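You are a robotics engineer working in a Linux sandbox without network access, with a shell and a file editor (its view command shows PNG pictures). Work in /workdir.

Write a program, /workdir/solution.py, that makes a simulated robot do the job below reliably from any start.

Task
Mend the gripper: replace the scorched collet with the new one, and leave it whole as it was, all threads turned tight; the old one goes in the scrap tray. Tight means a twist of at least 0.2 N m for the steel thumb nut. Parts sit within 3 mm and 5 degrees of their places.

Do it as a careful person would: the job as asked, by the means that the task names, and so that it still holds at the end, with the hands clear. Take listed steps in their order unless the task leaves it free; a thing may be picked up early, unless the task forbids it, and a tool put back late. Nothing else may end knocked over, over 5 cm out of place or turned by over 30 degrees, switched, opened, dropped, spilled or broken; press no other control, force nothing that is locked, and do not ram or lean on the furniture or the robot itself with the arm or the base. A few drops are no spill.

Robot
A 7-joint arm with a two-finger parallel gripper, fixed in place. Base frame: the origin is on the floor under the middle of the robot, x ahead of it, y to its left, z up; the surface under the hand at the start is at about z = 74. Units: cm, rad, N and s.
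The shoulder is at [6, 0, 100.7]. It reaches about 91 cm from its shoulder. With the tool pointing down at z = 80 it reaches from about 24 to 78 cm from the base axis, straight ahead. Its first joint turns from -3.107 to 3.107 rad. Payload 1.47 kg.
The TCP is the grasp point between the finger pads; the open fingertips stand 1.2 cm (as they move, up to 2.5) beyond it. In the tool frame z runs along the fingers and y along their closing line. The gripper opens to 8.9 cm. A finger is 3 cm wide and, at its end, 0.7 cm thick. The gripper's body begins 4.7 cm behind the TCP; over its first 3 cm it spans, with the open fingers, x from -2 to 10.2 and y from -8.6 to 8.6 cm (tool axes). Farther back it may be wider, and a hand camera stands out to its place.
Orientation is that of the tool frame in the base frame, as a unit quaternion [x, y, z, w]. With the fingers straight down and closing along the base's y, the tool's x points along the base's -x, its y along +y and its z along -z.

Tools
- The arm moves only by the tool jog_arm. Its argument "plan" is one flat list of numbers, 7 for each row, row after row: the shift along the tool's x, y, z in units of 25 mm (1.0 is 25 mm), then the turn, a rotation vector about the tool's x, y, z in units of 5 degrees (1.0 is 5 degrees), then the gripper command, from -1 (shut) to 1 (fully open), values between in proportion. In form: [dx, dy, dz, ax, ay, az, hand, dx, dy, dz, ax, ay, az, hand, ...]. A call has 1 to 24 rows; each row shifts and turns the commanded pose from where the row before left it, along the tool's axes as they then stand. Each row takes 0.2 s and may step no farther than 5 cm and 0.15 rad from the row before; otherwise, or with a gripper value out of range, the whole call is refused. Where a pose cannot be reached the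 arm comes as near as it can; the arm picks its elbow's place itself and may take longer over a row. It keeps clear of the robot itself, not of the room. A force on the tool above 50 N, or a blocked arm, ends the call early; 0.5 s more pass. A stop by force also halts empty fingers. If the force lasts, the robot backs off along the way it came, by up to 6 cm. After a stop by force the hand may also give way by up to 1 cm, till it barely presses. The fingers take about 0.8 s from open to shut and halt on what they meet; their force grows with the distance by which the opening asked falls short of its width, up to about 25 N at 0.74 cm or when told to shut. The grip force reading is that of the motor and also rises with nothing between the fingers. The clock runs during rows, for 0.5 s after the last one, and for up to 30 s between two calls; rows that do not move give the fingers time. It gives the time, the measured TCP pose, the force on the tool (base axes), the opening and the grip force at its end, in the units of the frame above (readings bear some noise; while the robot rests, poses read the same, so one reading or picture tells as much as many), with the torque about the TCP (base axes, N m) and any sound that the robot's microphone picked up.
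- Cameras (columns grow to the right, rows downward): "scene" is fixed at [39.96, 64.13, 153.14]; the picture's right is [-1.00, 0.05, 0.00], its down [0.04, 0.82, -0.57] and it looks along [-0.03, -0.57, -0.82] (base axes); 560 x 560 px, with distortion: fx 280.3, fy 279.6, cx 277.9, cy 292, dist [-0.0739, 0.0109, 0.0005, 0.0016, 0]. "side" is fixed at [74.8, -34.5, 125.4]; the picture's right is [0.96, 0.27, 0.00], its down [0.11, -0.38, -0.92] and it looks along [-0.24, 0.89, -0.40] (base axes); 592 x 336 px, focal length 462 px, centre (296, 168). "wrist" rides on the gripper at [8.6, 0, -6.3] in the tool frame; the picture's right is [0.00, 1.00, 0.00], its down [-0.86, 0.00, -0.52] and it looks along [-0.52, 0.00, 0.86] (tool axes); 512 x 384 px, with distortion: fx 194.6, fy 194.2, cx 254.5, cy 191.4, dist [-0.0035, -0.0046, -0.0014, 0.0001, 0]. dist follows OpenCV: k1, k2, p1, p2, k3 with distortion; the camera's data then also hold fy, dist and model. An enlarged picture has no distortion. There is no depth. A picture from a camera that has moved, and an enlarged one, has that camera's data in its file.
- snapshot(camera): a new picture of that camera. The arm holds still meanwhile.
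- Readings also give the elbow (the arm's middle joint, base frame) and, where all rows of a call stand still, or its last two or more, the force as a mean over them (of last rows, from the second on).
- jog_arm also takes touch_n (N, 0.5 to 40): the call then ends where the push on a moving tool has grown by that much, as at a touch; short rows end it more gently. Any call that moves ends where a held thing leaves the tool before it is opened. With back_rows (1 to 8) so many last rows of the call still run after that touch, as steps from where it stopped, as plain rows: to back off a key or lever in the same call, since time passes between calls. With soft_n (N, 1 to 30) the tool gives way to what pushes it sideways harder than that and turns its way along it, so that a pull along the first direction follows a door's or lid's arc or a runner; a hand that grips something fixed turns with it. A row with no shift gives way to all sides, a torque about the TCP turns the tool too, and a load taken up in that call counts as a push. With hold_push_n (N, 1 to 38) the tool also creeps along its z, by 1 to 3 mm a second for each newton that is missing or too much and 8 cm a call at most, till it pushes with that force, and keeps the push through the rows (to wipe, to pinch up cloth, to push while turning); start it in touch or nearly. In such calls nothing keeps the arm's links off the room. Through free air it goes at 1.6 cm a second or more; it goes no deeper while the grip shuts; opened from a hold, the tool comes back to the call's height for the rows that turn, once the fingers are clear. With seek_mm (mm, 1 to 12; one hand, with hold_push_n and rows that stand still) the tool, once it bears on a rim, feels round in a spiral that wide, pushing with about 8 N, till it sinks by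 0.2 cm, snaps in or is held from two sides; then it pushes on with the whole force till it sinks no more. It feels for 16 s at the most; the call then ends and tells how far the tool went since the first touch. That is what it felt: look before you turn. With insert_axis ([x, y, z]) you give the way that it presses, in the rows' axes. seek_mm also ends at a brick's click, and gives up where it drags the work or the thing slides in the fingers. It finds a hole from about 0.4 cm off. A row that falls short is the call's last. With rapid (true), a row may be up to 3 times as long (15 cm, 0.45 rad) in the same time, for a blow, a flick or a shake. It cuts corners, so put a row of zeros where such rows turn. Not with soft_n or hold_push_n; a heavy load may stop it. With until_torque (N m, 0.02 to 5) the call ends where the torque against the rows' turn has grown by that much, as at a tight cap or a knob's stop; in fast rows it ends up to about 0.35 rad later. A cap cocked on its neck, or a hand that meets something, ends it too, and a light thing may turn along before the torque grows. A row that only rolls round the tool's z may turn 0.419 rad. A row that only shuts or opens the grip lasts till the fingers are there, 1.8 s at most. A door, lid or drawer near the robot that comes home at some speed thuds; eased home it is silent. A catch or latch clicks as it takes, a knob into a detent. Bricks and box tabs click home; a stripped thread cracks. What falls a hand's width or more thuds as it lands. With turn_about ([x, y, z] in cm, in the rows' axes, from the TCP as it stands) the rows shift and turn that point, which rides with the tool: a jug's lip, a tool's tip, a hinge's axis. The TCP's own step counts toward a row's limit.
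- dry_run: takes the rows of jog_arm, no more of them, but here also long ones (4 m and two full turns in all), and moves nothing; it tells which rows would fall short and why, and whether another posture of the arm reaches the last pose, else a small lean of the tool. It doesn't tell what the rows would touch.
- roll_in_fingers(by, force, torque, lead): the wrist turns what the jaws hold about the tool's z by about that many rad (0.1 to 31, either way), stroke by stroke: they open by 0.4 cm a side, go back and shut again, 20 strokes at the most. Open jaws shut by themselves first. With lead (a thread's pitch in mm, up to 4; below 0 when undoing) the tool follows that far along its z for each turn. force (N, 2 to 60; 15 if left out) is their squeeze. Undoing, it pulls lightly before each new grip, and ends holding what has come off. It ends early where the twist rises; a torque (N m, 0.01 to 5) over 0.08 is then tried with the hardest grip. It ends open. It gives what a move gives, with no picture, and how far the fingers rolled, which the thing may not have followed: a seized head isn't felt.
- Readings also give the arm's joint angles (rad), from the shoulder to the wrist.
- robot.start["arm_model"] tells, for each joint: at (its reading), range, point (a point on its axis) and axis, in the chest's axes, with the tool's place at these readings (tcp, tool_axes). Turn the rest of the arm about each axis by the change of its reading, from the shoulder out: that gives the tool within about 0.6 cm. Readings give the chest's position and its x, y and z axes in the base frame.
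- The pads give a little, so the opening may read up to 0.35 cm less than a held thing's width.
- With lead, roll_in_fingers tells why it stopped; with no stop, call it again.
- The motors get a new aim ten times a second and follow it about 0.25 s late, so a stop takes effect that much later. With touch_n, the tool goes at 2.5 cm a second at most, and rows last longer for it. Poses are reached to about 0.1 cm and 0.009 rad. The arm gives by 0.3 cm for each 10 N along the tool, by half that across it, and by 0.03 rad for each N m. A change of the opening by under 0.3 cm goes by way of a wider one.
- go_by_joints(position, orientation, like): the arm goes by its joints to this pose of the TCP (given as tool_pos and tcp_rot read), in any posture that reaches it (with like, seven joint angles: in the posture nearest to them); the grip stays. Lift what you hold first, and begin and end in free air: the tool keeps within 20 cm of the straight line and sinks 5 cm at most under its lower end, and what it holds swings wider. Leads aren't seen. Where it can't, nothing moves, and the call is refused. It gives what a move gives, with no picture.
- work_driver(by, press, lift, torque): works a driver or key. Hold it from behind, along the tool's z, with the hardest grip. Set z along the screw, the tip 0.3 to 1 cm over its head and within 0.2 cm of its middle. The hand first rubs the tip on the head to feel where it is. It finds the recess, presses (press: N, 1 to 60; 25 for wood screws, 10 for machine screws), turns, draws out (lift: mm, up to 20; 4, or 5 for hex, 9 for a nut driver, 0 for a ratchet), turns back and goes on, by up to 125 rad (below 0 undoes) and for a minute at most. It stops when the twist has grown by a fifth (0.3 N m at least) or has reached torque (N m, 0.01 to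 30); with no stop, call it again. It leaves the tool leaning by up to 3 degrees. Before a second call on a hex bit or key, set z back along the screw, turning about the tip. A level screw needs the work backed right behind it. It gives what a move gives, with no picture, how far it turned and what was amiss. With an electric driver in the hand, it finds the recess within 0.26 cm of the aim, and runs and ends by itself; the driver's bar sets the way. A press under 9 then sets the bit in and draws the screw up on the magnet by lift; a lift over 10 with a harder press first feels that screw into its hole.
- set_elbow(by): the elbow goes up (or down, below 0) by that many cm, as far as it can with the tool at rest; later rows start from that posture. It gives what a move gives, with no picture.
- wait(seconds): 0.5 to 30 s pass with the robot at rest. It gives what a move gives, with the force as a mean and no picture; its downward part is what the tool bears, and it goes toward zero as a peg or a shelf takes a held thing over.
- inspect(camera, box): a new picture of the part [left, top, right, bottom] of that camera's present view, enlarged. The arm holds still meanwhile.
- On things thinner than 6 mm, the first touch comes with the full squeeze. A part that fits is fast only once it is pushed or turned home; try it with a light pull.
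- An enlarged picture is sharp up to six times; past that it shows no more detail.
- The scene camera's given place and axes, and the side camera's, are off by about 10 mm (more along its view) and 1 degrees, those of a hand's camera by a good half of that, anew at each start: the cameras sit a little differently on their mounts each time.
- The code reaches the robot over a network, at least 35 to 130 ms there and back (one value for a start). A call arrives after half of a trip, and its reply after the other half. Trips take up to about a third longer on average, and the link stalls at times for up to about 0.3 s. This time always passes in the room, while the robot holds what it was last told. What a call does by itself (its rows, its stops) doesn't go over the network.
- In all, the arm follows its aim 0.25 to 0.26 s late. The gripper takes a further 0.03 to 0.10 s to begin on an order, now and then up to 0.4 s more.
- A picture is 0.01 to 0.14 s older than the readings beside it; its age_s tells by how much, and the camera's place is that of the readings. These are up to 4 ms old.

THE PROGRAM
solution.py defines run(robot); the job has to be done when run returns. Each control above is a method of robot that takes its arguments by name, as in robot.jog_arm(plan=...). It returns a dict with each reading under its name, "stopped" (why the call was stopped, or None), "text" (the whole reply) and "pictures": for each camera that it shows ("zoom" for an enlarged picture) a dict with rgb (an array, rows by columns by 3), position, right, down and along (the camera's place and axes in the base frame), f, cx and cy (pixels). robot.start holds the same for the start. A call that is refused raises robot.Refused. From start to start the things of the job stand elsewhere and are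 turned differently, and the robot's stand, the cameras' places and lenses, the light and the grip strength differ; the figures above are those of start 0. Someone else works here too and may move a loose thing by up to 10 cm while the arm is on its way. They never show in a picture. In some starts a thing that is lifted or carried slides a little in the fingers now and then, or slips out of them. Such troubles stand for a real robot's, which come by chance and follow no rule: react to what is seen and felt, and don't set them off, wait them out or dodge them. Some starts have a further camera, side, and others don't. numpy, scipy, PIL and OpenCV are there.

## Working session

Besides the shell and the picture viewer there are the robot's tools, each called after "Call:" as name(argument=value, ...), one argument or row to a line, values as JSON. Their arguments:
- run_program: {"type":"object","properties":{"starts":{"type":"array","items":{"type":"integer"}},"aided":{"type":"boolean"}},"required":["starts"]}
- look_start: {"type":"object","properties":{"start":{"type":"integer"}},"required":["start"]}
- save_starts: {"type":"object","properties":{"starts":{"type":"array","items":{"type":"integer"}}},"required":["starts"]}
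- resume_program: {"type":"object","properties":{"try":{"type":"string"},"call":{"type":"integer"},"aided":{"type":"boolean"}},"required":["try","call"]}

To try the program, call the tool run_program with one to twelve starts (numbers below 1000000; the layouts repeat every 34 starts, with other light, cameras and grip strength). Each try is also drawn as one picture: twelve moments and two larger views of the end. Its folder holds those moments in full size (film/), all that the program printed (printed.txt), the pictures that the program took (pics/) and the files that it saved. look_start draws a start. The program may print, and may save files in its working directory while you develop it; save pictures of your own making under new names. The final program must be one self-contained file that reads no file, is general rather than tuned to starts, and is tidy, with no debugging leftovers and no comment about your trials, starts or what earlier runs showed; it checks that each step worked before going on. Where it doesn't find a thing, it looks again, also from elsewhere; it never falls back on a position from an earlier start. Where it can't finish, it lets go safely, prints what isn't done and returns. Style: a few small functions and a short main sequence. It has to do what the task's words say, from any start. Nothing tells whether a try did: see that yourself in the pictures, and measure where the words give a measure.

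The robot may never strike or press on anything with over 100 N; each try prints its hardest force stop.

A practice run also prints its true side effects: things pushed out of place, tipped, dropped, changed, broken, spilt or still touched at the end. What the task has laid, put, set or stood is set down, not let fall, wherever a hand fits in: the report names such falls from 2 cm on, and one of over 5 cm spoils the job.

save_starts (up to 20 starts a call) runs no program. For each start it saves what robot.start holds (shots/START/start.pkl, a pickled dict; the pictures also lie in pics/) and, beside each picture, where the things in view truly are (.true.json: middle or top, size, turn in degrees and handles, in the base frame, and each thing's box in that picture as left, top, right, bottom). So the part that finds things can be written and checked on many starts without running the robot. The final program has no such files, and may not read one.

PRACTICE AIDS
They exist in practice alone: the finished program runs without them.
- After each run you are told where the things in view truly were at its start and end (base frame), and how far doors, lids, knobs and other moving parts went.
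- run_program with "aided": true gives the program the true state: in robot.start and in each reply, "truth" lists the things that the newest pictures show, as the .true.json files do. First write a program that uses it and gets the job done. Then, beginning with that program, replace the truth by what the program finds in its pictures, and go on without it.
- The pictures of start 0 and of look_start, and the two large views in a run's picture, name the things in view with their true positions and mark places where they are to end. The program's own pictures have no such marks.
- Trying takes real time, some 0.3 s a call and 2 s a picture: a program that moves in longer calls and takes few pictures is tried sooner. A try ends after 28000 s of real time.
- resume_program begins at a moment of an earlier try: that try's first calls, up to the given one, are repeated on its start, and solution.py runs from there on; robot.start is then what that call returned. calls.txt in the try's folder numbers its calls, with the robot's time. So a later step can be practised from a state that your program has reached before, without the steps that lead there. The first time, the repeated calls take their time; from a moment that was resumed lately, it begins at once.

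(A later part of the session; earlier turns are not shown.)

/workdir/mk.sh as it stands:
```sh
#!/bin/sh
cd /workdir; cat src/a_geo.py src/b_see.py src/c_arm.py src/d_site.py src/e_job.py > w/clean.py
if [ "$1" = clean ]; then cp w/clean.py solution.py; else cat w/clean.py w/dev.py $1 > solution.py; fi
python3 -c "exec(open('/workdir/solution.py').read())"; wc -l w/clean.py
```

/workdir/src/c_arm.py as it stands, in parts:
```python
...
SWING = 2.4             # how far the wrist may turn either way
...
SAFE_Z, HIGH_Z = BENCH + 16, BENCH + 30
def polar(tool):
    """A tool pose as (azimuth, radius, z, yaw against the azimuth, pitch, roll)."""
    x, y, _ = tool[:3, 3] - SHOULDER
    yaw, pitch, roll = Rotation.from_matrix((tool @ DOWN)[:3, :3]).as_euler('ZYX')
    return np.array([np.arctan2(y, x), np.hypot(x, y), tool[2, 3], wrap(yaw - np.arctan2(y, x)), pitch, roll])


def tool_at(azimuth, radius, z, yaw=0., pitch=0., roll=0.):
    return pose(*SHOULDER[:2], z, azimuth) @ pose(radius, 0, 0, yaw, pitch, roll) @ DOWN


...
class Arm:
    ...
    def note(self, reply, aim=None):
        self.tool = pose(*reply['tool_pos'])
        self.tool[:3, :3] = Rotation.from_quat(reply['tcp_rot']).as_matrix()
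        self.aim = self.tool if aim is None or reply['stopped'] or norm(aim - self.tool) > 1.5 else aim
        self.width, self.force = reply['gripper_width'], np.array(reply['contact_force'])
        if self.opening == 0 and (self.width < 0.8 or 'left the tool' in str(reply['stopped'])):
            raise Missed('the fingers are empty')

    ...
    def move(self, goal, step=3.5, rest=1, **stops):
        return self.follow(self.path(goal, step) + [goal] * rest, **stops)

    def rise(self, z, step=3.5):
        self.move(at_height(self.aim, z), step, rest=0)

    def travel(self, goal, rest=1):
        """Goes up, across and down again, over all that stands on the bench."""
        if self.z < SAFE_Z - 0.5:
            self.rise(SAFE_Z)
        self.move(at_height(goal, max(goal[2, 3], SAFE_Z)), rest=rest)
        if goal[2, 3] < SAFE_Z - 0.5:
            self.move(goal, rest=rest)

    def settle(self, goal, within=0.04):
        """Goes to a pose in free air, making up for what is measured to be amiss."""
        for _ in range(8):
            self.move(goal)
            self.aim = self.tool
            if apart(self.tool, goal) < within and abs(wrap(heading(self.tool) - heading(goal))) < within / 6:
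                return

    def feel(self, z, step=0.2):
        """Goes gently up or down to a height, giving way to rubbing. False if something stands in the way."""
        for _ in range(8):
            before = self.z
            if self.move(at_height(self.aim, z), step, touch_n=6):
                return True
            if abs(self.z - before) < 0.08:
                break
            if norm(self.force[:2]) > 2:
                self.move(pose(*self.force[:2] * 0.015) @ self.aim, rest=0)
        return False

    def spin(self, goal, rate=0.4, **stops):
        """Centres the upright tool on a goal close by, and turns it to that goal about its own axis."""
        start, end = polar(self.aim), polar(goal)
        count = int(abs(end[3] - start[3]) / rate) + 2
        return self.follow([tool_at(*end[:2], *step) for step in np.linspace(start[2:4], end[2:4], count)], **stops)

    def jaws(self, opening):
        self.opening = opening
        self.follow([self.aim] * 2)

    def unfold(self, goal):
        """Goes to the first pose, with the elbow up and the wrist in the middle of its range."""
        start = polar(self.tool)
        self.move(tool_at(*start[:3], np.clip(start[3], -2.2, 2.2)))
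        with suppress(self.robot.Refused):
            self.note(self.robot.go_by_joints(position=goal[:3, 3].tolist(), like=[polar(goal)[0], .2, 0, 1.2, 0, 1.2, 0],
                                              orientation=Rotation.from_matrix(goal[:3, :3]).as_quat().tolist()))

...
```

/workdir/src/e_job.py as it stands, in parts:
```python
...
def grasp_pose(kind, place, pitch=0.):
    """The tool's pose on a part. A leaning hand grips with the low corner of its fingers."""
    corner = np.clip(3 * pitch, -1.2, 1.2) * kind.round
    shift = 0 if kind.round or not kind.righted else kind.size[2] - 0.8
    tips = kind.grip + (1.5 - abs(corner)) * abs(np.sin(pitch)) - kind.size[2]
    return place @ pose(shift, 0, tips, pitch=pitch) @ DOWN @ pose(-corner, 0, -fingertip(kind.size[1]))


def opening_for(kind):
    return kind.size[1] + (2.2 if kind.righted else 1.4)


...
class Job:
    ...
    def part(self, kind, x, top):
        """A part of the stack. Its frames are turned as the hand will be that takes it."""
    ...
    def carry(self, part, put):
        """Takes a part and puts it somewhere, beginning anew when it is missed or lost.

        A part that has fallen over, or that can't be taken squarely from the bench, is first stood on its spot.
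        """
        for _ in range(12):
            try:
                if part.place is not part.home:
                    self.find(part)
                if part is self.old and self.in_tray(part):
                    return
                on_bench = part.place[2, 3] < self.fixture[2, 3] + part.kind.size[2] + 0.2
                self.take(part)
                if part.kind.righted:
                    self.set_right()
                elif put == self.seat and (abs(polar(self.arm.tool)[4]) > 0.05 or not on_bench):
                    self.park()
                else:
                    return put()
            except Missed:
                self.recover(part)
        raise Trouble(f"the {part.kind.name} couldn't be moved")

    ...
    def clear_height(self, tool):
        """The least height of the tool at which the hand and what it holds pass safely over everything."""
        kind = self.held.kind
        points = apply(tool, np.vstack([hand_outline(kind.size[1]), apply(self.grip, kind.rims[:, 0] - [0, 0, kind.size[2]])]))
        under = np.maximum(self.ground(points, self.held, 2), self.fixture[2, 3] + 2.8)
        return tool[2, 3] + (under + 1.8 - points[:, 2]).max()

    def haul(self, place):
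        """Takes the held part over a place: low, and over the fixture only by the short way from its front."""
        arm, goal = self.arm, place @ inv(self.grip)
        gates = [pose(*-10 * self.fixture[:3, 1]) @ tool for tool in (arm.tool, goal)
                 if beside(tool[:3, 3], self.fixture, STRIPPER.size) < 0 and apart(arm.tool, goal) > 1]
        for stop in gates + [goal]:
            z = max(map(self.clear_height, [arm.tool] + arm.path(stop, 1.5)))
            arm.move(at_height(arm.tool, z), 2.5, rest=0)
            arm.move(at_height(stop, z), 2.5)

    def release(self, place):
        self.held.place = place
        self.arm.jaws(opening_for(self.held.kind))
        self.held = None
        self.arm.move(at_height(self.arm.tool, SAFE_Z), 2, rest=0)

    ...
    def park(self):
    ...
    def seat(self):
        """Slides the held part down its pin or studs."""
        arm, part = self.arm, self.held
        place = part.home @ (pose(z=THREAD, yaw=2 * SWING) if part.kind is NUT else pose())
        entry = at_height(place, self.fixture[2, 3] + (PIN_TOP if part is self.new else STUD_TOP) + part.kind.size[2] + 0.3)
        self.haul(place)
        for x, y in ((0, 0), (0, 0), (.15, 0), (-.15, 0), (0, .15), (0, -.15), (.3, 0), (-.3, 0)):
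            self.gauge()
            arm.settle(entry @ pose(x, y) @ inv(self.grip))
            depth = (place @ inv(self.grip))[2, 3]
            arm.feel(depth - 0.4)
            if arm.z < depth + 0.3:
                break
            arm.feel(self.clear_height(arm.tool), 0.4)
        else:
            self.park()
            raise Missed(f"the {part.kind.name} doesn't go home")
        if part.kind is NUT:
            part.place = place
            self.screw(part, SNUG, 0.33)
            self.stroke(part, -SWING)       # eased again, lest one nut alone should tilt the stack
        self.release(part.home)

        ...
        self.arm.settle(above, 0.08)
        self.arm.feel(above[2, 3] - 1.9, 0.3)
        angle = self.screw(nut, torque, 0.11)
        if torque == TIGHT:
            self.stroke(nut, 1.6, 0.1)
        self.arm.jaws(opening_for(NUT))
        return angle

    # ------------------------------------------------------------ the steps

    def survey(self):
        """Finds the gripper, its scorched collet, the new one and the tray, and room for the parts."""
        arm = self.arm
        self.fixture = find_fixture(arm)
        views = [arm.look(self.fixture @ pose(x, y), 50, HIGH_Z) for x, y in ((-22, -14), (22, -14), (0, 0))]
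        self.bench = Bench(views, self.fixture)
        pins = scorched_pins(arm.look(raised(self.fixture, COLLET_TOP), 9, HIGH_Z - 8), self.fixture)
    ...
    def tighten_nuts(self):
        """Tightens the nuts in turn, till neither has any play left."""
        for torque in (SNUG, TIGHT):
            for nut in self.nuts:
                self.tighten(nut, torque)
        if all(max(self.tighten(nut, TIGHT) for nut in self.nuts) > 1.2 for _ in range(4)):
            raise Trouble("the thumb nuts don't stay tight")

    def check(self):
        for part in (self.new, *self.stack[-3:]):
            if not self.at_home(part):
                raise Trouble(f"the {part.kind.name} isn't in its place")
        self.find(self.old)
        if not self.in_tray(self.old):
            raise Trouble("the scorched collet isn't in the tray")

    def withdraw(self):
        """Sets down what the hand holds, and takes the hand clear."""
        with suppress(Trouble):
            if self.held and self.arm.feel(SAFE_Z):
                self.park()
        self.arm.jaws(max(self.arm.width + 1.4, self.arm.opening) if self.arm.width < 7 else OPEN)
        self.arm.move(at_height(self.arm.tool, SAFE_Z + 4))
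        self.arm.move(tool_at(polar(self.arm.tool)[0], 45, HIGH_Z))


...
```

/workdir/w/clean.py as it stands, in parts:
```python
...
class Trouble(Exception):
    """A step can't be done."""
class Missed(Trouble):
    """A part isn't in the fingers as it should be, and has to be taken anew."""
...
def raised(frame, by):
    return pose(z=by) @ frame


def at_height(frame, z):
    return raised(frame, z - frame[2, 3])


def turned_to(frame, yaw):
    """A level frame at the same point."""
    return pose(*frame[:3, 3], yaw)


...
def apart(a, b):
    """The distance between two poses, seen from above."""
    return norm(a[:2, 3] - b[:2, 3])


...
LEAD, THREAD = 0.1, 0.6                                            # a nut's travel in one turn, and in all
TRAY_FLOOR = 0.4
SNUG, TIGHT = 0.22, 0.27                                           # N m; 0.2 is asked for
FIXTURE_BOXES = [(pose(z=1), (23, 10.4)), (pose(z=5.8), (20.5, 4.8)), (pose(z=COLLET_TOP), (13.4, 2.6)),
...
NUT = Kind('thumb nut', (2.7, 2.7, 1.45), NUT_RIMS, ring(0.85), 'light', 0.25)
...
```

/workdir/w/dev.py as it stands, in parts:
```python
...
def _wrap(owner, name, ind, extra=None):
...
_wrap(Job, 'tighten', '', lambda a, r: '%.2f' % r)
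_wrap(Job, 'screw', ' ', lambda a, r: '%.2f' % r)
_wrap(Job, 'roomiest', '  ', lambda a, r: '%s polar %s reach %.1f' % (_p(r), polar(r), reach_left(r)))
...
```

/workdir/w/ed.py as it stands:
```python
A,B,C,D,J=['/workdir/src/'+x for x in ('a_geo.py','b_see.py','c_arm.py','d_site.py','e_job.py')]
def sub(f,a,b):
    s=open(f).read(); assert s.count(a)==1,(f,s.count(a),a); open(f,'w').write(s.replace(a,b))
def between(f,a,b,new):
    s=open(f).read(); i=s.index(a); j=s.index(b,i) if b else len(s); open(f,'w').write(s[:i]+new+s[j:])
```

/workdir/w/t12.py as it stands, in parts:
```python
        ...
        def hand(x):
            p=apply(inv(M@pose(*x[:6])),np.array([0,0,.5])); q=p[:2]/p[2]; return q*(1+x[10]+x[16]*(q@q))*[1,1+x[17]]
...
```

```bash
cd /workdir && awk '/^X  undo 39.6/{p=1} /^X  undo 28.8/{if(p)exit} p' runs/019_start1/log.txt | cut -c1-170; echo; awk '/^X  undo 40.8/{p=1} /^X  in 1.2/{if(p)exit} p' runs/019_start1/log.txt | cut -c1-170
```

```text
X  undo 39.6 z 87.22 True (85.9, -37.0, 0, [83.4])
     . 258.7 [60.48 -6.31 88.69][27.7  0.1 -0.1] aim [0.01 0.13 0.03] F [0.2, -0.5, 0.2] Tz 0.02 w 2.68 28.3 q3 -0.417 q7 -0.716 ez 126.11 
     . 260.4 [60.39 -6.25 88.62][130.7  -0.1   0.3] aim [0.1  0.07 0.1 ] F [-0.2, 0.8, -0.2] Tz 0.04 w 2.68 27.9 q3 -0.126 q7 -2.428 ez 126.61 
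     . 261.4 [60.36 -6.28 88.61][130.6  -0.1   0.3] aim [0.13 0.1  0.11] F [0.2, -0.1, -0.7] Tz 0.01 w 2.68 28.5 q3 -0.126 q7 -2.426 ez 126.61 
     . 262.4 [60.6  -6.21 88.8 ][131.1   0.   -0. ] aim [-0.11  0.03 -0.08] F [-0.1, 0.0, -0.3] Tz -0.02 w 2.68 27.5 q3 -0.124 q7 -2.435 ez 126.61 
     . 263.4 [60.49 -6.16 88.72][131.1   0.2  -0.2] aim [ 0.   -0.02  0.  ] F [0.1, 0.3, -0.1] Tz 0.01 w 2.68 27.5 q3 -0.124 q7 -2.435 ez 126.66 
   settle [60.49 -6.18 88.72][131.   0.  -0.] -> off [-0.    0.02  0.  ] (0.0s)
     . 266.0 [60.5  -6.17 87.27][131.1   0.2  -0.2] aim [0. 0. 0.] F [0.2, 0.6, 0.0] Tz 0.01 w 2.68 27.7 q3 -0.119 q7 -2.438 ez 126.04 {'stopped': "stopped in row 10: tou
     . 267.4 [60.51 -6.16 87.27][131.1   0.   -0. ] aim [0. 0. 0.] F [0.6, 0.1, 0.0] Tz 0.0 w 2.68 27.8 q3 -0.119 q7 -2.436 ez 126.24 {'stopped': "stopped in row 4: touch
   feel 86.52 -> False z 87.27 (0.0s)
   shot 28 [209, 204, 312, 281]
X  down z 87.27 (85.1, 66.0, 0, [83.4])
     . 269.1 [60.52 -6.16 87.26][96.9  0.   0. ] aim [-0.01  0.   -0.04] F [-0.5, 0.0, 0.1] Tz -0.01 w 2.68 28.1 q3 -0.194 q7 -1.862 ez 126.05 
     . 270.1 [60.52 -6.16 87.26][97.  0.  0.] aim [0. 0. 0.] F [0.4, -0.2, -0.3] Tz 0.0 w 2.68 27.7 q3 -0.192 q7 -1.864 ez 126.05 {'stopped': "stopped in row 3: touch; th
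   shot 29 [209, 205, 312, 281]
X  in 0.6 False (85.1, 32.0, 0, [83.4])
     . 271.4 [60.38 -6.2  87.25][97.   0.  -0.2] aim [0.14 0.04 0.01] F [0.2, -0.8, -0.5] Tz -0.02 w 4.07 0.0 q3 -0.192 q7 -1.864 ez 126.29 
     . 272.5 [60.5  -6.25 87.14][131.2   0.2   0.1] aim [ 0.    0.08 -0.  ] F [0.3, -0.2, -0.2] Tz 0.01 w 4.07 0.1 q3 -0.096 q7 -2.431 ez 126.21 
     . 274.0 [60.53 -6.21 87.12][131.1   0.1  -0. ] aim [-0.03  0.04  0.02] F [1.8, -0.3, -0.1] Tz 0.03 w 2.64 28.3 q3 -0.096 q7 -2.431 ez 126.06 
     . 277.9 [60.51 -6.16 87.03][-144.3    0.4   -0. ] aim [-0.01 -0.01  0.03] F [1.7, 2.9, 2.2] Tz 0.08 w 2.64 28.1 q3 -0.855 q7 2.094 ez 124.47 
     . 279.0 [60.41 -6.26 86.88][-144.1    0.1    0. ] aim [0.09 0.09 0.18] F [0.8, 1.0, 0.6] Tz -0.03 w 4.06 0.0 q3 -0.855 q7 2.091 ez 124.47 
     . 282.2 [60.44 -6.15 86.87][131.1   0.2   0.1] aim [ 0.06 -0.02  0.19] F [0.4, -0.1, 0.4] Tz 0.01 w 4.06 0.1 q3 -0.079 q7 -2.423 ez 126.27 
     . 283.5 [60.47 -6.15 86.84][131.2   0.1  -0. ] aim [ 0.03 -0.02  0.22] F [2.1, 1.8, 0.5] Tz 0.08 w 2.62 28.0 q3 -0.079 q7 -2.424 ez 126.27 
     . 287.3 [60.47 -6.21 86.77][-143.7    0.1    0. ] aim [0.03 0.04 0.21] F [0.2, 0.8, -0.5] Tz 0.02 w 2.62 27.8 q3 -0.85 q7 2.087 ez 124.87 
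     . 288.5 [60.47 -6.2  86.77][-143.7    0.1    0. ] aim [0.03 0.03 0.21] F [0.2, 0.6, 0.0] Tz -0.01 w 4.12 0.2 q3 -0.848 q7 2.087 ez 124.87 
     . 291.6 [60.44 -6.12 86.86][131.5  -0.1   0. ] aim [ 0.06 -0.05  0.12] F [0.6, -0.8, 0.3] Tz 0.02 w 4.12 0.1 q3 -0.07 q7 -2.431 ez 126.31 
     . 293.0 [60.48 -6.14 86.76][131.1  -0.1   0. ] aim [ 0.02 -0.03  0.22] F [3.3, 0.5, 0.2] Tz 0.02 w 2.66 27.7 q3 -0.072 q7 -2.424 ez 126.31 
     . 296.8 [60.46 -6.19 86.68][-144.1   -0.     0.1] aim [0.04 0.02 0.23] F [0.2, 0.1, 2.9] Tz 0.0 w 2.66 28.3 q3 -0.853 q7 2.093 ez 124.42 
     . 297.9 [60.38 -6.16 86.6 ][-143.6   -0.     0.1] aim [ 0.12 -0.01  0.31] F [1.0, -0.3, 0.1] Tz -0.06 w 4.12 0.2 q3 -0.852 q7 2.086 ez 124.4 
     . 301.1 [60.41 -6.26 86.65][131.4   0.2  -0.2] aim [0.09 0.09 0.26] F [-0.3, 0.5, 0.0] Tz -0.03 w 4.12 0.2 q3 -0.077 q7 -2.431 ez 126.39 
     . 302.4 [60.47 -6.18 86.71][131.3   0.3  -0.1] aim [0.03 0.01 0.2 ] F [2.5, 0.6, -0.2] Tz 0.0 w 2.68 28.0 q3 -0.077 q7 -2.428 ez 126.39 
     . 306.2 [60.5  -6.18 86.61][-143.8    0.2    0.1] aim [0.   0.01 0.22] F [3.6, 0.7, 1.2] Tz 0.01 w 2.68 27.7 q3 -0.852 q7 2.084 ez 124.3 
     . 307.4 [60.41 -6.22 86.53][-143.8   -0.2   -0.1] aim [0.09 0.05 0.3 ] F [-0.1, -0.4, -1.1] Tz 0.03 w 4.14 0.1 q3 -0.852 q7 2.086 ez 124.5 
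     . 310.5 [60.46 -6.25 86.51][131.4   0.3   0. ] aim [0.04 0.08 0.32] F [0.5, 0.6, 0.6] Tz 0.01 w 4.14 0.1 q3 -0.084 q7 -2.431 ez 126.21 
     . 311.9 [60.48 -6.15 86.52][131.3   0.2  -0.1] aim [ 0.02 -0.02  0.31] F [1.5, 0.2, 0.0] Tz 0.02 w 2.69 27.7 q3 -0.084 q7 -2.429 ez 126.21 
     . 315.7 [60.48 -6.18 86.44][-143.8    0.1   -0.1] aim [0.02 0.01 0.31] F [1.6, -0.5, 3.2] Tz 0.04 w 2.69 27.8 q3 -0.848 q7 2.08 ez 124.18 
     . 316.8 [60.4  -6.15 86.29][-143.8    0.1   -0.1] aim [ 0.1  -0.02  0.46] F [-0.7, 0.5, 0.1] Tz 0.01 w 4.08 0.5 q3 -0.848 q7 2.08 ez 124.18 
     . 320.0 [60.48 -6.18 86.33][131.3   0.2  -0.1] aim [0.02 0.01 0.42] F [0.0, -0.5, 0.8] Tz -0.01 w 4.08 0.0 q3 -0.072 q7 -2.428 ez 125.96 
     . 321.4 [60.46 -6.13 86.38][131.5   0.2  -0.1] aim [ 0.04 -0.04  0.37] F [-0.1, 0.3, 1.1] Tz 0.04 w 2.71 27.7 q3 -0.072 q7 -2.428 ez 126.21 
     . 326.7 [60.56 -6.19 86.34][-3.1  0.   0.1] aim [0. 0. 0.] F [-0.2, 1.6, 1.0] Tz -0.04 w 2.71 28.2 q3 -0.426 q7 -0.199 ez 125.61 {'stopped': 'stopped in row 24: the 
   shot 30 [210, 217, 312, 293]
X  down 26.9 z 86.34 False (84.7, -37.0, 0, [83.4])
     . 327.9 [60.56 -6.19 86.34][-3.1  0.   0.1] aim [0. 0. 0.] F [0.7, 0.7, -0.5] Tz -0.01 w 4.01 0.1 q3 -0.424 q7 -0.201 ez 125.61 
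     . 330.1 [60.44 -6.16 86.69][-143.9    0.3   -0. ] aim [ 0.06 -0.01 -0.01] F [-0.2, -0.8, -0.4] Tz 0.01 w 4.01 0.1 q3 -0.84 q7 2.093 ez 124.61 
     . 331.4 [60.48 -6.21 86.72][-143.8    0.2    0.1] aim [ 0.02  0.04 -0.04] F [0.1, -0.7, 0.4] Tz -0.04 w 2.63 28.4 q3 -0.84 q7 2.091 ez 124.49 
     . 334.6 [60.49 -6.17 86.79][131.3   0.3   0. ] aim [ 0.01 -0.   -0.04] F [-0.4, -0.5, -0.2] Tz 0.08 w 2.62 27.8 q3 -0.073 q7 -2.424 ez 126.04 
     . 335.9 [60.49 -6.17 86.79][131.1   0.2   0.1] aim [0. 0. 0.] F [0.2, 0.2, -0.6] Tz 0.03 w 2.62 27.0 q3 -0.073 q7 -2.421 ez 126.04 {'stopped': "stopped in row 4: tou
     . 337.1 [60.49 -6.17 86.79][131.5   0.3   0. ] aim [0. 0. 0.] F [0.6, 0.5, -0.6] Tz 0.01 w 4.11 0.1 q3 -0.073 q7 -2.426 ez 126.04 
     . 340.4 [60.55 -6.13 86.84][-143.8    0.3    0.1] aim [-0.05 -0.04 -0.09] F [0.7, 0.6, 1.0] Tz 0.01 w 4.11 0.0 q3 -0.838 q7 2.093 ez 124.53 
     . 341.8 [60.55 -6.13 86.86][-143.6    0.     0. ] aim [-0.05 -0.04 -0.11] F [1.1, 1.4, 0.0] Tz 0.0 w 2.69 27.8 q3 -0.838 q7 2.094 ez 124.44 
     . 344.9 [60.52 -6.17 86.95][131.3   0.    0.1] aim [-0.02 -0.   -0.12] F [0.4, -0.4, 0.2] Tz 0.03 w 2.64 27.7 q3 -0.035 q7 -2.414 ez 126.41 
     . 346.3 [60.52 -6.17 86.95][131.3   0.    0.1] aim [0. 0. 0.] F [-0.2, -0.9, 0.1] Tz 0.0 w 2.64 27.9 q3 -0.035 q7 -2.414 ez 126.41 {'stopped': "stopped in row 4: tou
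     . 347.8 [60.52 -6.17 86.96][131.3   0.    0.1] aim [ 0.    0.   -0.01] F [0.1, 0.2, 0.0] Tz -0.02 w 4.1 0.1 q3 -0.035 q7 -2.414 ez 126.41 
     . 351.5 [60.51 -6.12 86.89][-143.9   -0.1   -0. ] aim [-0.01 -0.05 -0.06] F [0.1, 0.0, 0.6] Tz -0.02 w 4.1 0.1 q3 -0.791 q7 2.122 ez 124.85 
     . 352.9 [60.51 -6.17 86.89][-144.    -0.     0.1] aim [-0.01 -0.   -0.06] F [0.2, -0.5, -0.1] Tz 0.0 w 2.69 27.7 q3 -0.791 q7 2.122 ez 124.85 
     . 356.0 [60.51 -6.2  86.98][131.6   0.1  -0. ] aim [-0.01  0.03 -0.07] F [3.8, -1.0, -1.9] Tz -0.03 w 2.69 28.1 q3 -0.012 q7 -2.412 ez 126.31 
     . 357.4 [60.51 -6.19 86.98][131.7   0.2  -0.1] aim [0. 0. 0.] F [3.1, 0.0, -0.6] Tz -0.05 w 2.69 27.3 q3 -0.01 q7 -2.416 ez 126.31 {'stopped': "stopped in row 4: tou
     . 358.6 [60.4  -6.23 86.97][131.3   0.2  -0.1] aim [0.11 0.04 0.01] F [-1.0, -0.2, -0.5] Tz 0.05 w 4.1 0.0 q3 -0.014 q7 -2.41 ez 126.37 
     . 361.9 [60.42 -6.14 86.85][-144.6    0.1   -0.1] aim [ 0.08 -0.03  0.06] F [0.0, -0.1, -0.2] Tz 0.02 w 4.1 0.0 q3 -0.738 q7 2.155 ez 124.93 
     . 363.3 [60.49 -6.19 86.93][-144.3    0.    -0.1] aim [ 0.01  0.02 -0.02] F [-0.9, 0.7, 1.6] Tz 0.0 w 2.69 28.1 q3 -0.735 q7 2.147 ez 124.92 
     . 366.5 [60.5  -6.19 87.03][131.   0.   0.] aim [ 0.    0.02 -0.05] F [-0.1, -0.8, -0.1] Tz -0.05 w 2.69 27.7 q3 0.037 q7 -2.389 ez 125.92 
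     . 368.0 [60.5  -6.19 87.03][131.   0.   0.] aim [0. 0. 0.] F [0.4, 0.6, 0.2] Tz 0.02 w 2.69 27.9 q3 0.035 q7 -2.386 ez 125.92 {'stopped': "stopped in row 5: touch; t
     . 369.1 [60.5  -6.19 87.03][131.   0.   0.] aim [0. 0. 0.] F [-0.6, 0.6, -0.7] Tz 0.01 w 4.1 0.0 q3 0.035 q7 -2.386 ez 125.92 
     . 372.3 [60.48 -6.03 87.05][-144.6   -0.    -0.4] aim [ 0.02 -0.14 -0.07] F [0.0, 0.4, -0.8] Tz -0.01 w 4.1 0.0 q3 -0.693 q7 2.175 ez 125.2 
     . 373.7 [60.51 -6.19 87.03][-144.3   -0.    -0.3] aim [-0.01  0.02 -0.05] F [2.0, -1.6, 0.4] Tz 0.02 w 2.69 27.8 q3 -0.691 q7 2.168 ez 125.13 
     . 376.9 [60.53 -6.18 87.13][131.2  -0.1   0. ] aim [-0.03  0.01 -0.07] F [1.4, -3.4, -1.4] Tz -0.02 w 2.69 27.3 q3 0.047 q7 -2.388 ez 126.25 
     . 378.4 [60.53 -6.18 87.13][131.2   0.    0. ] aim [0. 0. 0.] F [1.5, -4.1, -0.1] Tz -0.04 w 2.69 27.8 q3 0.049 q7 -2.388 ez 126.03 {'stopped': "stopped in row 5: to
     . 379.6 [60.47 -6.1  87.12][131.2   0.    0. ] aim [ 0.06 -0.08  0.01] F [0.5, 0.2, 0.6] Tz 0.02 w 4.08 0.0 q3 0.047 q7 -2.386 ez 126.03 
     . 382.9 [60.43 -6.09 87.09][-144.3   -0.1   -0.1] aim [ 0.07 -0.08 -0.03] F [-0.1, -0.3, -0.4] Tz 0.0 w 4.08 0.1 q3 -0.674 q7 2.182 ez 125.53 
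     . 384.3 [60.48 -6.19 87.12][-144.4   -0.     0.1] aim [ 0.02  0.02 -0.06] F [1.9, -1.9, 0.0] Tz -0.04 w 2.68 28.2 q3 -0.674 q7 2.182 ez 125.53 
     . 387.5 [60.52 -6.14 87.17][131.   -0.1   0.2] aim [-0.02 -0.03 -0.03] F [-0.1, -1.0, 2.0] Tz -0.02 w 2.65 27.6 q3 0.058 q7 -2.379 ez 126.15 
     . 389.6 [60.46 -6.08 88.04][130.7  -0.2   0.1] aim [ 0.06 -0.06  0.03] F [0.8, 0.3, -0.5] Tz -0.06 w 2.65 28.1 q3 0.058 q7 -2.375 ez 126.39 
   shot 31 [209, 197, 311, 274]

X  undo 40.8 z 87.16 True (86.0, 114.0, 1, [83.4])
     . 932.5 [ 60.61 -23.57  88.63][10.4 -0.9 -0.3] aim [-0.03 -0.14  0.03] F [-0.1, -0.1, -0.8] Tz -0.01 w 2.6 28.1 q3 -0.045 q7 -0.609 ez 124.48 
     . 934.2 [ 60.69 -23.55  88.69][113.4   0.   -0.6] aim [-0.11 -0.16 -0.03] F [-1.1, 0.4, -0.3] Tz -0.03 w 2.6 28.0 q3 0.251 q7 -2.306 ez 124.18 
     . 935.2 [ 60.67 -23.59  88.66][113.4   0.   -0.6] aim [-0.09 -0.12  0.  ] F [-0.4, 0.3, 0.7] Tz -0.01 w 2.6 28.0 q3 0.251 q7 -2.306 ez 124.18 
     . 936.2 [ 60.61 -23.78  88.65][114.2   0.1   0.1] aim [-0.03  0.07  0.01] F [0.2, -0.5, -1.3] Tz 0.01 w 2.6 27.8 q3 0.25 q7 -2.316 ez 123.9 
     . 937.1 [ 60.55 -23.67  88.69][114.2   0.1   0.1] aim [ 0.03 -0.04 -0.03] F [-0.4, 0.1, -0.6] Tz 0.0 w 2.6 27.6 q3 0.25 q7 -2.314 ez 123.61 
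     . 938.1 [ 60.65 -23.67  88.68][113.7  -0.    0.2] aim [-0.07 -0.04 -0.02] F [-0.2, -0.3, -0.9] Tz 0.02 w 2.6 28.1 q3 0.248 q7 -2.306 ez 123.61 
     . 939.0 [ 60.49 -23.64  88.64][114.2   0.2  -0.4] aim [ 0.09 -0.07  0.02] F [-0.1, 0.8, -0.6] Tz 0.0 w 2.6 28.0 q3 0.251 q7 -2.32 ez 124.05 
     . 940.0 [ 60.54 -23.78  88.65][114.2   0.1   0.1] aim [0.04 0.07 0.01] F [0.3, 0.5, -0.9] Tz 0.0 w 2.6 28.3 q3 0.25 q7 -2.316 ez 123.85 
     . 941.0 [ 60.62 -23.72  88.62][113.7   0.1   0.1] aim [-0.04  0.01  0.04] F [-0.5, 0.1, -0.9] Tz 0.0 w 2.6 28.0 q3 0.248 q7 -2.306 ez 123.67 
     . 941.9 [ 60.6  -23.61  88.69][114.2   0.    0.3] aim [-0.02 -0.1  -0.03] F [0.0, 0.1, -1.0] Tz 0.01 w 2.6 28.0 q3 0.25 q7 -2.313 ez 124.0 
   settle [ 60.58 -23.71  88.66][114.   0.  -0.] -> off [0.02 0.1  0.03] (0.0s)
     . 944.2 [ 60.59 -23.66  87.68][114.2   0.    0.3] aim [0. 0. 0.] F [-1.1, 1.2, 0.1] Tz -0.01 w 2.6 28.0 q3 0.248 q7 -2.311 ez 123.49 {'stopped': "stopped in row 9: t
     . 945.5 [ 60.61 -23.65  87.71][114.2   0.    0.3] aim [0. 0. 0.] F [-1.7, 0.1, 0.2] Tz 0.0 w 2.6 27.5 q3 0.248 q7 -2.311 ez 123.65 {'stopped': "stopped in row 3: tou
   feel 86.49 -> False z 87.71 (0.0s)
   shot 67 [207, 200, 310, 277]
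X  down z 87.71 (85.7, -142.0, 0, [83.4])
     . 946.9 [ 60.59 -23.61  87.67][79.7 -0.4 -0. ] aim [ 0.02 -0.04 -0.01] F [0.9, -1.1, -0.1] Tz -0.01 w 2.6 28.5 q3 0.148 q7 -1.752 ez 123.77 
     . 948.5 [ 60.61 -23.65  88.12][79.8 -0.4 -0. ] aim [-0.02  0.04  0.05] F [0.2, -0.6, -0.2] Tz -0.01 w 2.6 27.6 q3 0.15 q7 -1.756 ez 124.06 
   shot 68 [208, 197, 311, 274]
X  in 0.6 True (86.1, -177.0, 0, [83.4])
     . 950.3 [ 60.54 -23.63  87.42][79.5 -0.4 -0.2] aim [ 0.05  0.02 -0.01] F [0.2, -0.5, -1.1] Tz 0.01 w 2.6 27.6 q3 0.148 q7 -1.752 ez 123.66 
   feel 87.41 -> True z 87.42 (0.0s)
     . 951.6 [ 60.55 -23.64  87.61][45.  -0.1  0.1] aim [0.04 0.03 0.05] F [-0.5, -0.2, 0.0] Tz -0.01 w 2.6 27.9 q3 0.045 q7 -1.182 ez 123.63 
     . 953.2 [ 60.52 -23.78  88.02][45.  -0.1  0.1] aim [0.03 0.14 0.09] F [0.1, -0.4, -0.8] Tz 0.01 w 2.6 28.4 q3 0.045 q7 -1.187 ez 123.77 
   shot 69 [209, 196, 312, 273]
```

```bash
cd /workdir && python3 - <<'EOF'
exec(open('/workdir/w/ed.py').read())
between(C,'    def settle(','    def feel(','''    def settle(self, goal, within=0.04):
        """Goes to a pose in free air, making up by halves for what is measured to be amiss."""
        for _ in range(12):
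            amiss = polar(self.tool) - polar(goal)
            if apart(self.tool, goal) < within and abs(amiss[2]) < 2 * within and abs(amiss[3]) < within / 6:
                return
            if norm(self.aim - goal) < 1e-6:
                self.aim = tool_at(*polar(goal) + amiss / 2)
            self.move(goal)

''')
sub(C,'''    def unfold(self, goal):''','''    def raise_elbow(self):
        with suppress(self.robot.Refused):
            self.note(self.robot.set_elbow(by=15))

    def unfold(self, goal):''')
sub(C,"self.move(tool_at(*start[:3], np.clip(start[3], -2.2, 2.2)))","self.move(tool_at(*start[:3], np.clip(start[3], -2.2, 2.2)))")
sub(A,"SNUG, TIGHT = 0.22, 0.27                                           # N m; 0.2 is asked for","TIGHT = 0.25                                                       # N m; 0.2 is asked for")
sub(J,'''            try:
                if part.place is not part.home:''','''            try:
                self.arm.raise_elbow()
                if part.place is not part.home:''')
sub(J,"for tool in (arm.tool, goal)\n","for tool in (arm.aim, goal)\n")
sub(J,"            arm.move(at_height(arm.tool, z), 2.5, rest=0)\n","            arm.rise(z, 2.5)\n")
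sub(J,"self.arm.move(at_height(self.arm.tool, SAFE_Z), 2, rest=0)","self.arm.rise(SAFE_Z, 2)")
sub(J,"self.arm.move(at_height(self.arm.tool, SAFE_Z + 4))","self.arm.rise(SAFE_Z + 4)")
between(J,"            if arm.z < depth + 0.3:\n","    # ------------------------------------------------------------ the steps",'''            if arm.z < depth + 0.3 and (part.kind is not NUT or self.run_down(part)):
                return self.release(part.home)
            arm.feel(self.clear_height(arm.tool), 0.4)
        self.park()
        raise Missed(f"the {part.kind.name} doesn't go home")

    # ------------------------------------------------------------ the nuts

    def stroke(self, nut, angle, rate=0.4, **stops):
        """Grips a nut anew and turns it along its thread, clockwise from above. Gives the angle that the hand went."""
        def place(turned):
            height = np.clip(nut.place[2, 3] - nut.home[2, 3] - turned * LEAD / (2 * np.pi), 0, THREAD)
            return turned_to(raised(nut.home, height), polar(nut.home)[0] + angle / 2 - turned)

        self.arm.jaws(opening_for(NUT))
        self.arm.spin(grasp_pose(NUT, place(0)))
        self.arm.settle(grasp_pose(NUT, place(0)), 0.1)
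        self.arm.jaws(0)
        self.arm.spin(grasp_pose(NUT, place(angle)), rate, **stops)
        turned = angle / 2 - polar(self.arm.tool)[3]
        nut.place = place(turned)
        return turned

    def comes_off(self):
        """Pulls lightly at the nut in the hand."""
        return self.arm.move(raised(self.arm.aim, 0.9), 0.15, touch_n=6)

    def unscrew(self, nut):
        for _ in range(20):
            self.stroke(nut, -2 * SWING)
            if self.comes_off():
                return
        raise Trouble("a thumb nut doesn't come off")

    def run_down(self, nut):
        """Screws a nut to just short of its seat, as one nut alone would tilt the stack. False if it doesn't catch."""
        nut.place = raised(nut.home, THREAD)
        self.stroke(nut, 2 * SWING)
        if self.comes_off():
            return False
        for _ in range(10):
            self.stroke(nut, 2 * SWING, until_torque=TIGHT)
            if nut.place[2, 3] < nut.home[2, 3] + 1.2 * LEAD:
                return True
        raise Trouble('a thumb nut jams on its thread')

    def tighten(self, nut):
        """Gives a nut a short stroke. If it resists at once it is tight, and is turned on till the fingers slip."""
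        above = raised(grasp_pose(NUT, turned_to(nut.home, polar(nut.home)[0] + SWING / 2)), 2)
        self.arm.travel(above)
        self.arm.settle(above, 0.08)
        self.arm.feel(above[2, 3] - 1.9, 0.3)
        tight = self.stroke(nut, SWING, 0.11, until_torque=TIGHT) < 0.6
        if tight:
            self.stroke(nut, 1.6, 0.11)
        self.arm.jaws(opening_for(NUT))
        return tight

''')
between(J,'        """Tightens the nuts in turn','    def check(','''        """Tightens the nuts in turn, till both have been found tight twice running."""
        tight = []
        for nut in self.nuts * 12:
            tight.append(self.tighten(nut))
            if sum(tight[-4:]) == 4:
                return
        raise Trouble("the thumb nuts don't get tight")

''')
s=open('/workdir/w/dev.py').read()
s=s.replace("""_wrap(Job, 'screw', ' ', lambda a, r: '%.2f' % r)""","""_wrap(Job, 'stroke', '   ', lambda a, r: '%.2f z %.2f' % (r, a[0].arm.z))
_wrap(Job, 'run_down', ' ', lambda a, r: r)""")
open('/workdir/w/dev.py','w').write(s)
EOF
./mk.sh; grep -n "arm.tool\b" src/e_job.py | cut -c1-150
```

```text
972 w/clean.py
157:        x, _, z = (inv(arm.tool) @ part.place)[:3, 3]
161:        if not arm.feel(self.clear_height(arm.tool), 0.4):
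180:                elif put == self.seat and (abs(polar(self.arm.tool)[4]) > 0.05 or not on_bench):
192:            part.place = at_height(turned_to(arm.tool @ self.grip, heading(part.place)), part.place[2, 3])
211:                 if beside(tool[:3, 3], self.fixture, STRIPPER.size) < 0 and apart(arm.tool, goal) > 1]
213:            z = max(map(self.clear_height, [arm.tool] + arm.path(stop, 1.5)))
230:        self.release(at_height(turned_to(self.arm.tool @ self.grip, heading(place)), place[2, 3]))
263:        kind, guess = self.held.kind, self.arm.tool @ self.grip
264:        self.grip = inv(self.arm.tool) @ measure(self.arm.view(guess, kind.size[0] / 2 + 1.5), kind, guess)
279:            arm.feel(self.clear_height(arm.tool), 0.4)
296:        turned = angle / 2 - polar(self.arm.tool)[3]
395:        self.arm.move(tool_at(polar(self.arm.tool)[0], 45, HIGH_Z))
```

Call:
run_program(
  starts=[2,9,1,8],
  aided=true,
)

```text
start 2: the program ran to its end; ended at 1302 s after 705 calls; force stops 0; side effects: none; picture: runs/020_start2/film.png
truly, at the start (base frame, cm): collet middle [60.2, 32.5, 81.8], turned -45.0 degrees; new collet middle [81.7, 22.8, 76.0], turned -35.0 degrees; collet middle [65.3, 27.4, 81.8], turned -45.0 degrees; collet middle [67.8, 24.8, 81.8], turned -45.0 degrees; silver keeper plate middle [64.0, 28.6, 80.6], turned -45.0 degrees; black stripper plate middle [64.0, 28.6, 83.4], turned -45.0 degrees; white spacer middle [57.8, 34.9, 82.0], turned -45.0 degrees; white spacer middle [70.2, 22.4, 82.0], turned -45.0 degrees; steel thumb nut middle [57.8, 34.9, 84.5], turned -45.0 degrees; steel thumb nut middle [70.2, 22.4, 84.5], turned -45.0 degrees; scorched collet middle [62.7, 29.9, 81.8], turned -45.0 degrees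; scrap top [41.3, 48.1, 74.4], turned -31.0 degrees
truly, at the end (base frame, cm): collet middle [60.2, 32.5, 81.8], turned -45.0 degrees; new collet middle [62.8, 29.9, 81.8], turned -96.0 degrees; collet middle [65.3, 27.4, 81.8], turned -45.0 degrees; collet middle [67.8, 24.8, 81.8], turned -45.0 degrees; silver keeper plate middle [64.1, 28.6, 80.6], turned -45.0 degrees; black stripper plate middle [64.0, 28.7, 83.4], turned -45.0 degrees; white spacer middle [57.8, 34.8, 82.0], turned -45.0 degrees; white spacer middle [70.3, 22.4, 82.0], turned -45.0 degrees; steel thumb nut middle [57.8, 34.9, 84.5], turned -47.0 degrees; steel thumb nut middle [70.2, 22.4, 84.5], turned -112.0 degrees; scorched collet middle [41.4, 47.9, 76.4], turned 54.0 degrees; scrap top [41.3, 48.1, 74.4], turned -31.0 degrees; scrap tray middle [41.3, 48.1, 75.5], turned -31.0 degrees

start 9: the program ran to its end; ended at 1192 s after 641 calls; force stops 0; side effects: none; picture: runs/020_start9/film.png
truly, at the start (base frame, cm): collet middle [60.2, 32.5, 81.8], turned -45.0 degrees; new collet middle [68.9, 39.2, 76.0], turned -57.0 degrees; collet middle [65.3, 27.4, 81.8], turned -45.0 degrees; collet middle [67.8, 24.8, 81.8], turned -45.0 degrees; silver keeper plate middle [64.0, 28.6, 80.6], turned -45.0 degrees; black stripper plate middle [64.0, 28.6, 83.4], turned -45.0 degrees; white spacer middle [57.8, 34.9, 82.0], turned -45.0 degrees; steel thumb nut middle [57.8, 34.9, 84.5], turned -45.0 degrees; steel thumb nut middle [70.2, 22.4, 84.5], turned -45.0 degrees; scorched collet middle [62.7, 29.9, 81.8], turned -45.0 degrees; scrap top [43.4, 48.0, 74.4], turned -12.0 degrees
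truly, at the end (base frame, cm): collet middle [60.2, 32.5, 81.8], turned -45.0 degrees; new collet middle [62.8, 29.9, 81.8], turned 180.0 degrees; collet middle [65.3, 27.4, 81.8], turned -45.0 degrees; collet middle [67.8, 24.8, 81.8], turned -45.0 degrees; silver keeper plate middle [64.0, 28.6, 80.6], turned -45.0 degrees; black stripper plate middle [64.1, 28.6, 83.4], turned -45.0 degrees; white spacer middle [57.7, 34.9, 82.0], turned -81.0 degrees; steel thumb nut middle [57.8, 34.9, 84.5], turned -47.0 degrees; steel thumb nut middle [70.2, 22.4, 84.5], turned -128.0 degrees; scorched collet middle [43.4, 48.1, 76.4], turned 52.0 degrees; scrap top [43.4, 48.0, 74.4], turned -12.0 degrees; scrap tray middle [43.4, 48.0, 75.5], turned -12.0 degrees

start 1: the program ran to its end; ended at 1195 s after 649 calls; force stops 0; side effects: none; picture: runs/020_start1/film.png
truly, at the start (base frame, cm): collet middle [60.5, -9.6, 81.8], turned -90.0 degrees; new collet middle [71.0, -11.0, 76.0], turned 139.0 degrees; collet middle [60.5, -16.8, 81.8], turned -90.0 degrees; collet middle [60.5, -20.4, 81.8], turned -90.0 degrees; silver keeper plate middle [60.5, -15.0, 80.6], turned -90.0 degrees; black stripper plate middle [60.5, -15.0, 83.4], turned -90.0 degrees; white spacer middle [60.5, -6.2, 82.0], turned -90.0 degrees; steel thumb nut middle [60.5, -6.2, 84.5], turned -90.0 degrees; steel thumb nut middle [60.5, -23.8, 84.5], turned -90.0 degrees; scorched collet middle [60.5, -13.2, 81.8], turned -90.0 degrees; scrap top [62.1, 6.3, 74.4], turned -100.0 degrees
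truly, at the end (base frame, cm): collet middle [60.5, -9.6, 81.8], turned -90.0 degrees; new collet middle [60.6, -13.1, 81.8], turned -99.0 degrees; collet middle [60.5, -16.8, 81.8], turned -90.0 degrees; collet middle [60.5, -20.4, 81.8], turned -90.0 degrees; silver keeper plate middle [60.5, -14.9, 80.6], turned -90.0 degrees; black stripper plate middle [60.6, -15.0, 83.4], turned -90.0 degrees; white spacer middle [60.5, -6.2, 82.0], turned -90.0 degrees; steel thumb nut middle [60.5, -6.2, 84.5], turned -92.0 degrees; steel thumb nut middle [60.5, -23.8, 84.5], turned -149.0 degrees; scorched collet middle [62.1, 6.3, 76.4], turned -173.0 degrees; scrap top [62.1, 6.3, 74.4], turned -100.0 degrees; scrap tray middle [62.1, 6.3, 75.5], turned -100.0 degrees

start 8: the program ran to its end; ended at 989 s after 531 calls; force stops 0; side effects: none; picture: runs/020_start8/film.png
truly, at the start (base frame, cm): collet middle [60.5, -24.6, 81.8], turned -90.0 degrees; new collet middle [68.1, -37.8, 76.0], turned 137.0 degrees; collet middle [60.5, -31.8, 81.8], turned -90.0 degrees; collet middle [60.5, -35.4, 81.8], turned -90.0 degrees; silver keeper plate middle [60.5, -30.0, 80.6], turned -90.0 degrees; black stripper plate middle [60.5, -30.0, 83.4], turned -90.0 degrees; white spacer middle [60.5, -38.8, 82.0], turned -90.0 degrees; steel thumb nut middle [60.5, -21.2, 84.5], turned -90.0 degrees; steel thumb nut middle [60.5, -38.8, 84.5], turned -90.0 degrees; scorched collet middle [60.5, -28.2, 81.8], turned -90.0 degrees; scrap top [63.7, 1.3, 74.4], turned -116.0 degrees
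truly, at the end (base frame, cm): collet middle [60.5, -24.6, 81.8], turned -90.0 degrees; new collet middle [60.5, -28.2, 81.8], turned -125.0 degrees; collet middle [60.5, -31.8, 81.8], turned -90.0 degrees; collet middle [60.5, -35.4, 81.8], turned -90.0 degrees; silver keeper plate middle [60.5, -30.0, 80.6], turned -90.0 degrees; black stripper plate middle [38.0, -46.4, 74.4], turned -90.0 degrees; white spacer middle [60.5, -21.2, 82.0], turned -90.0 degrees; white spacer middle [60.5, -38.7, 82.0], turned -90.0 degrees; steel thumb nut middle [46.0, 5.1, 74.7], turned -161.0 degrees; steel thumb nut middle [49.1, -7.0, 74.7], turned -168.0 degrees; scorched collet middle [63.6, 1.4, 76.4], turned -178.0 degrees; scrap top [63.7, 1.3, 74.4], turned -116.0 degrees
Stopped: the stripper plate couldn't be moved. Not done: put together, tighten nuts, check.
```

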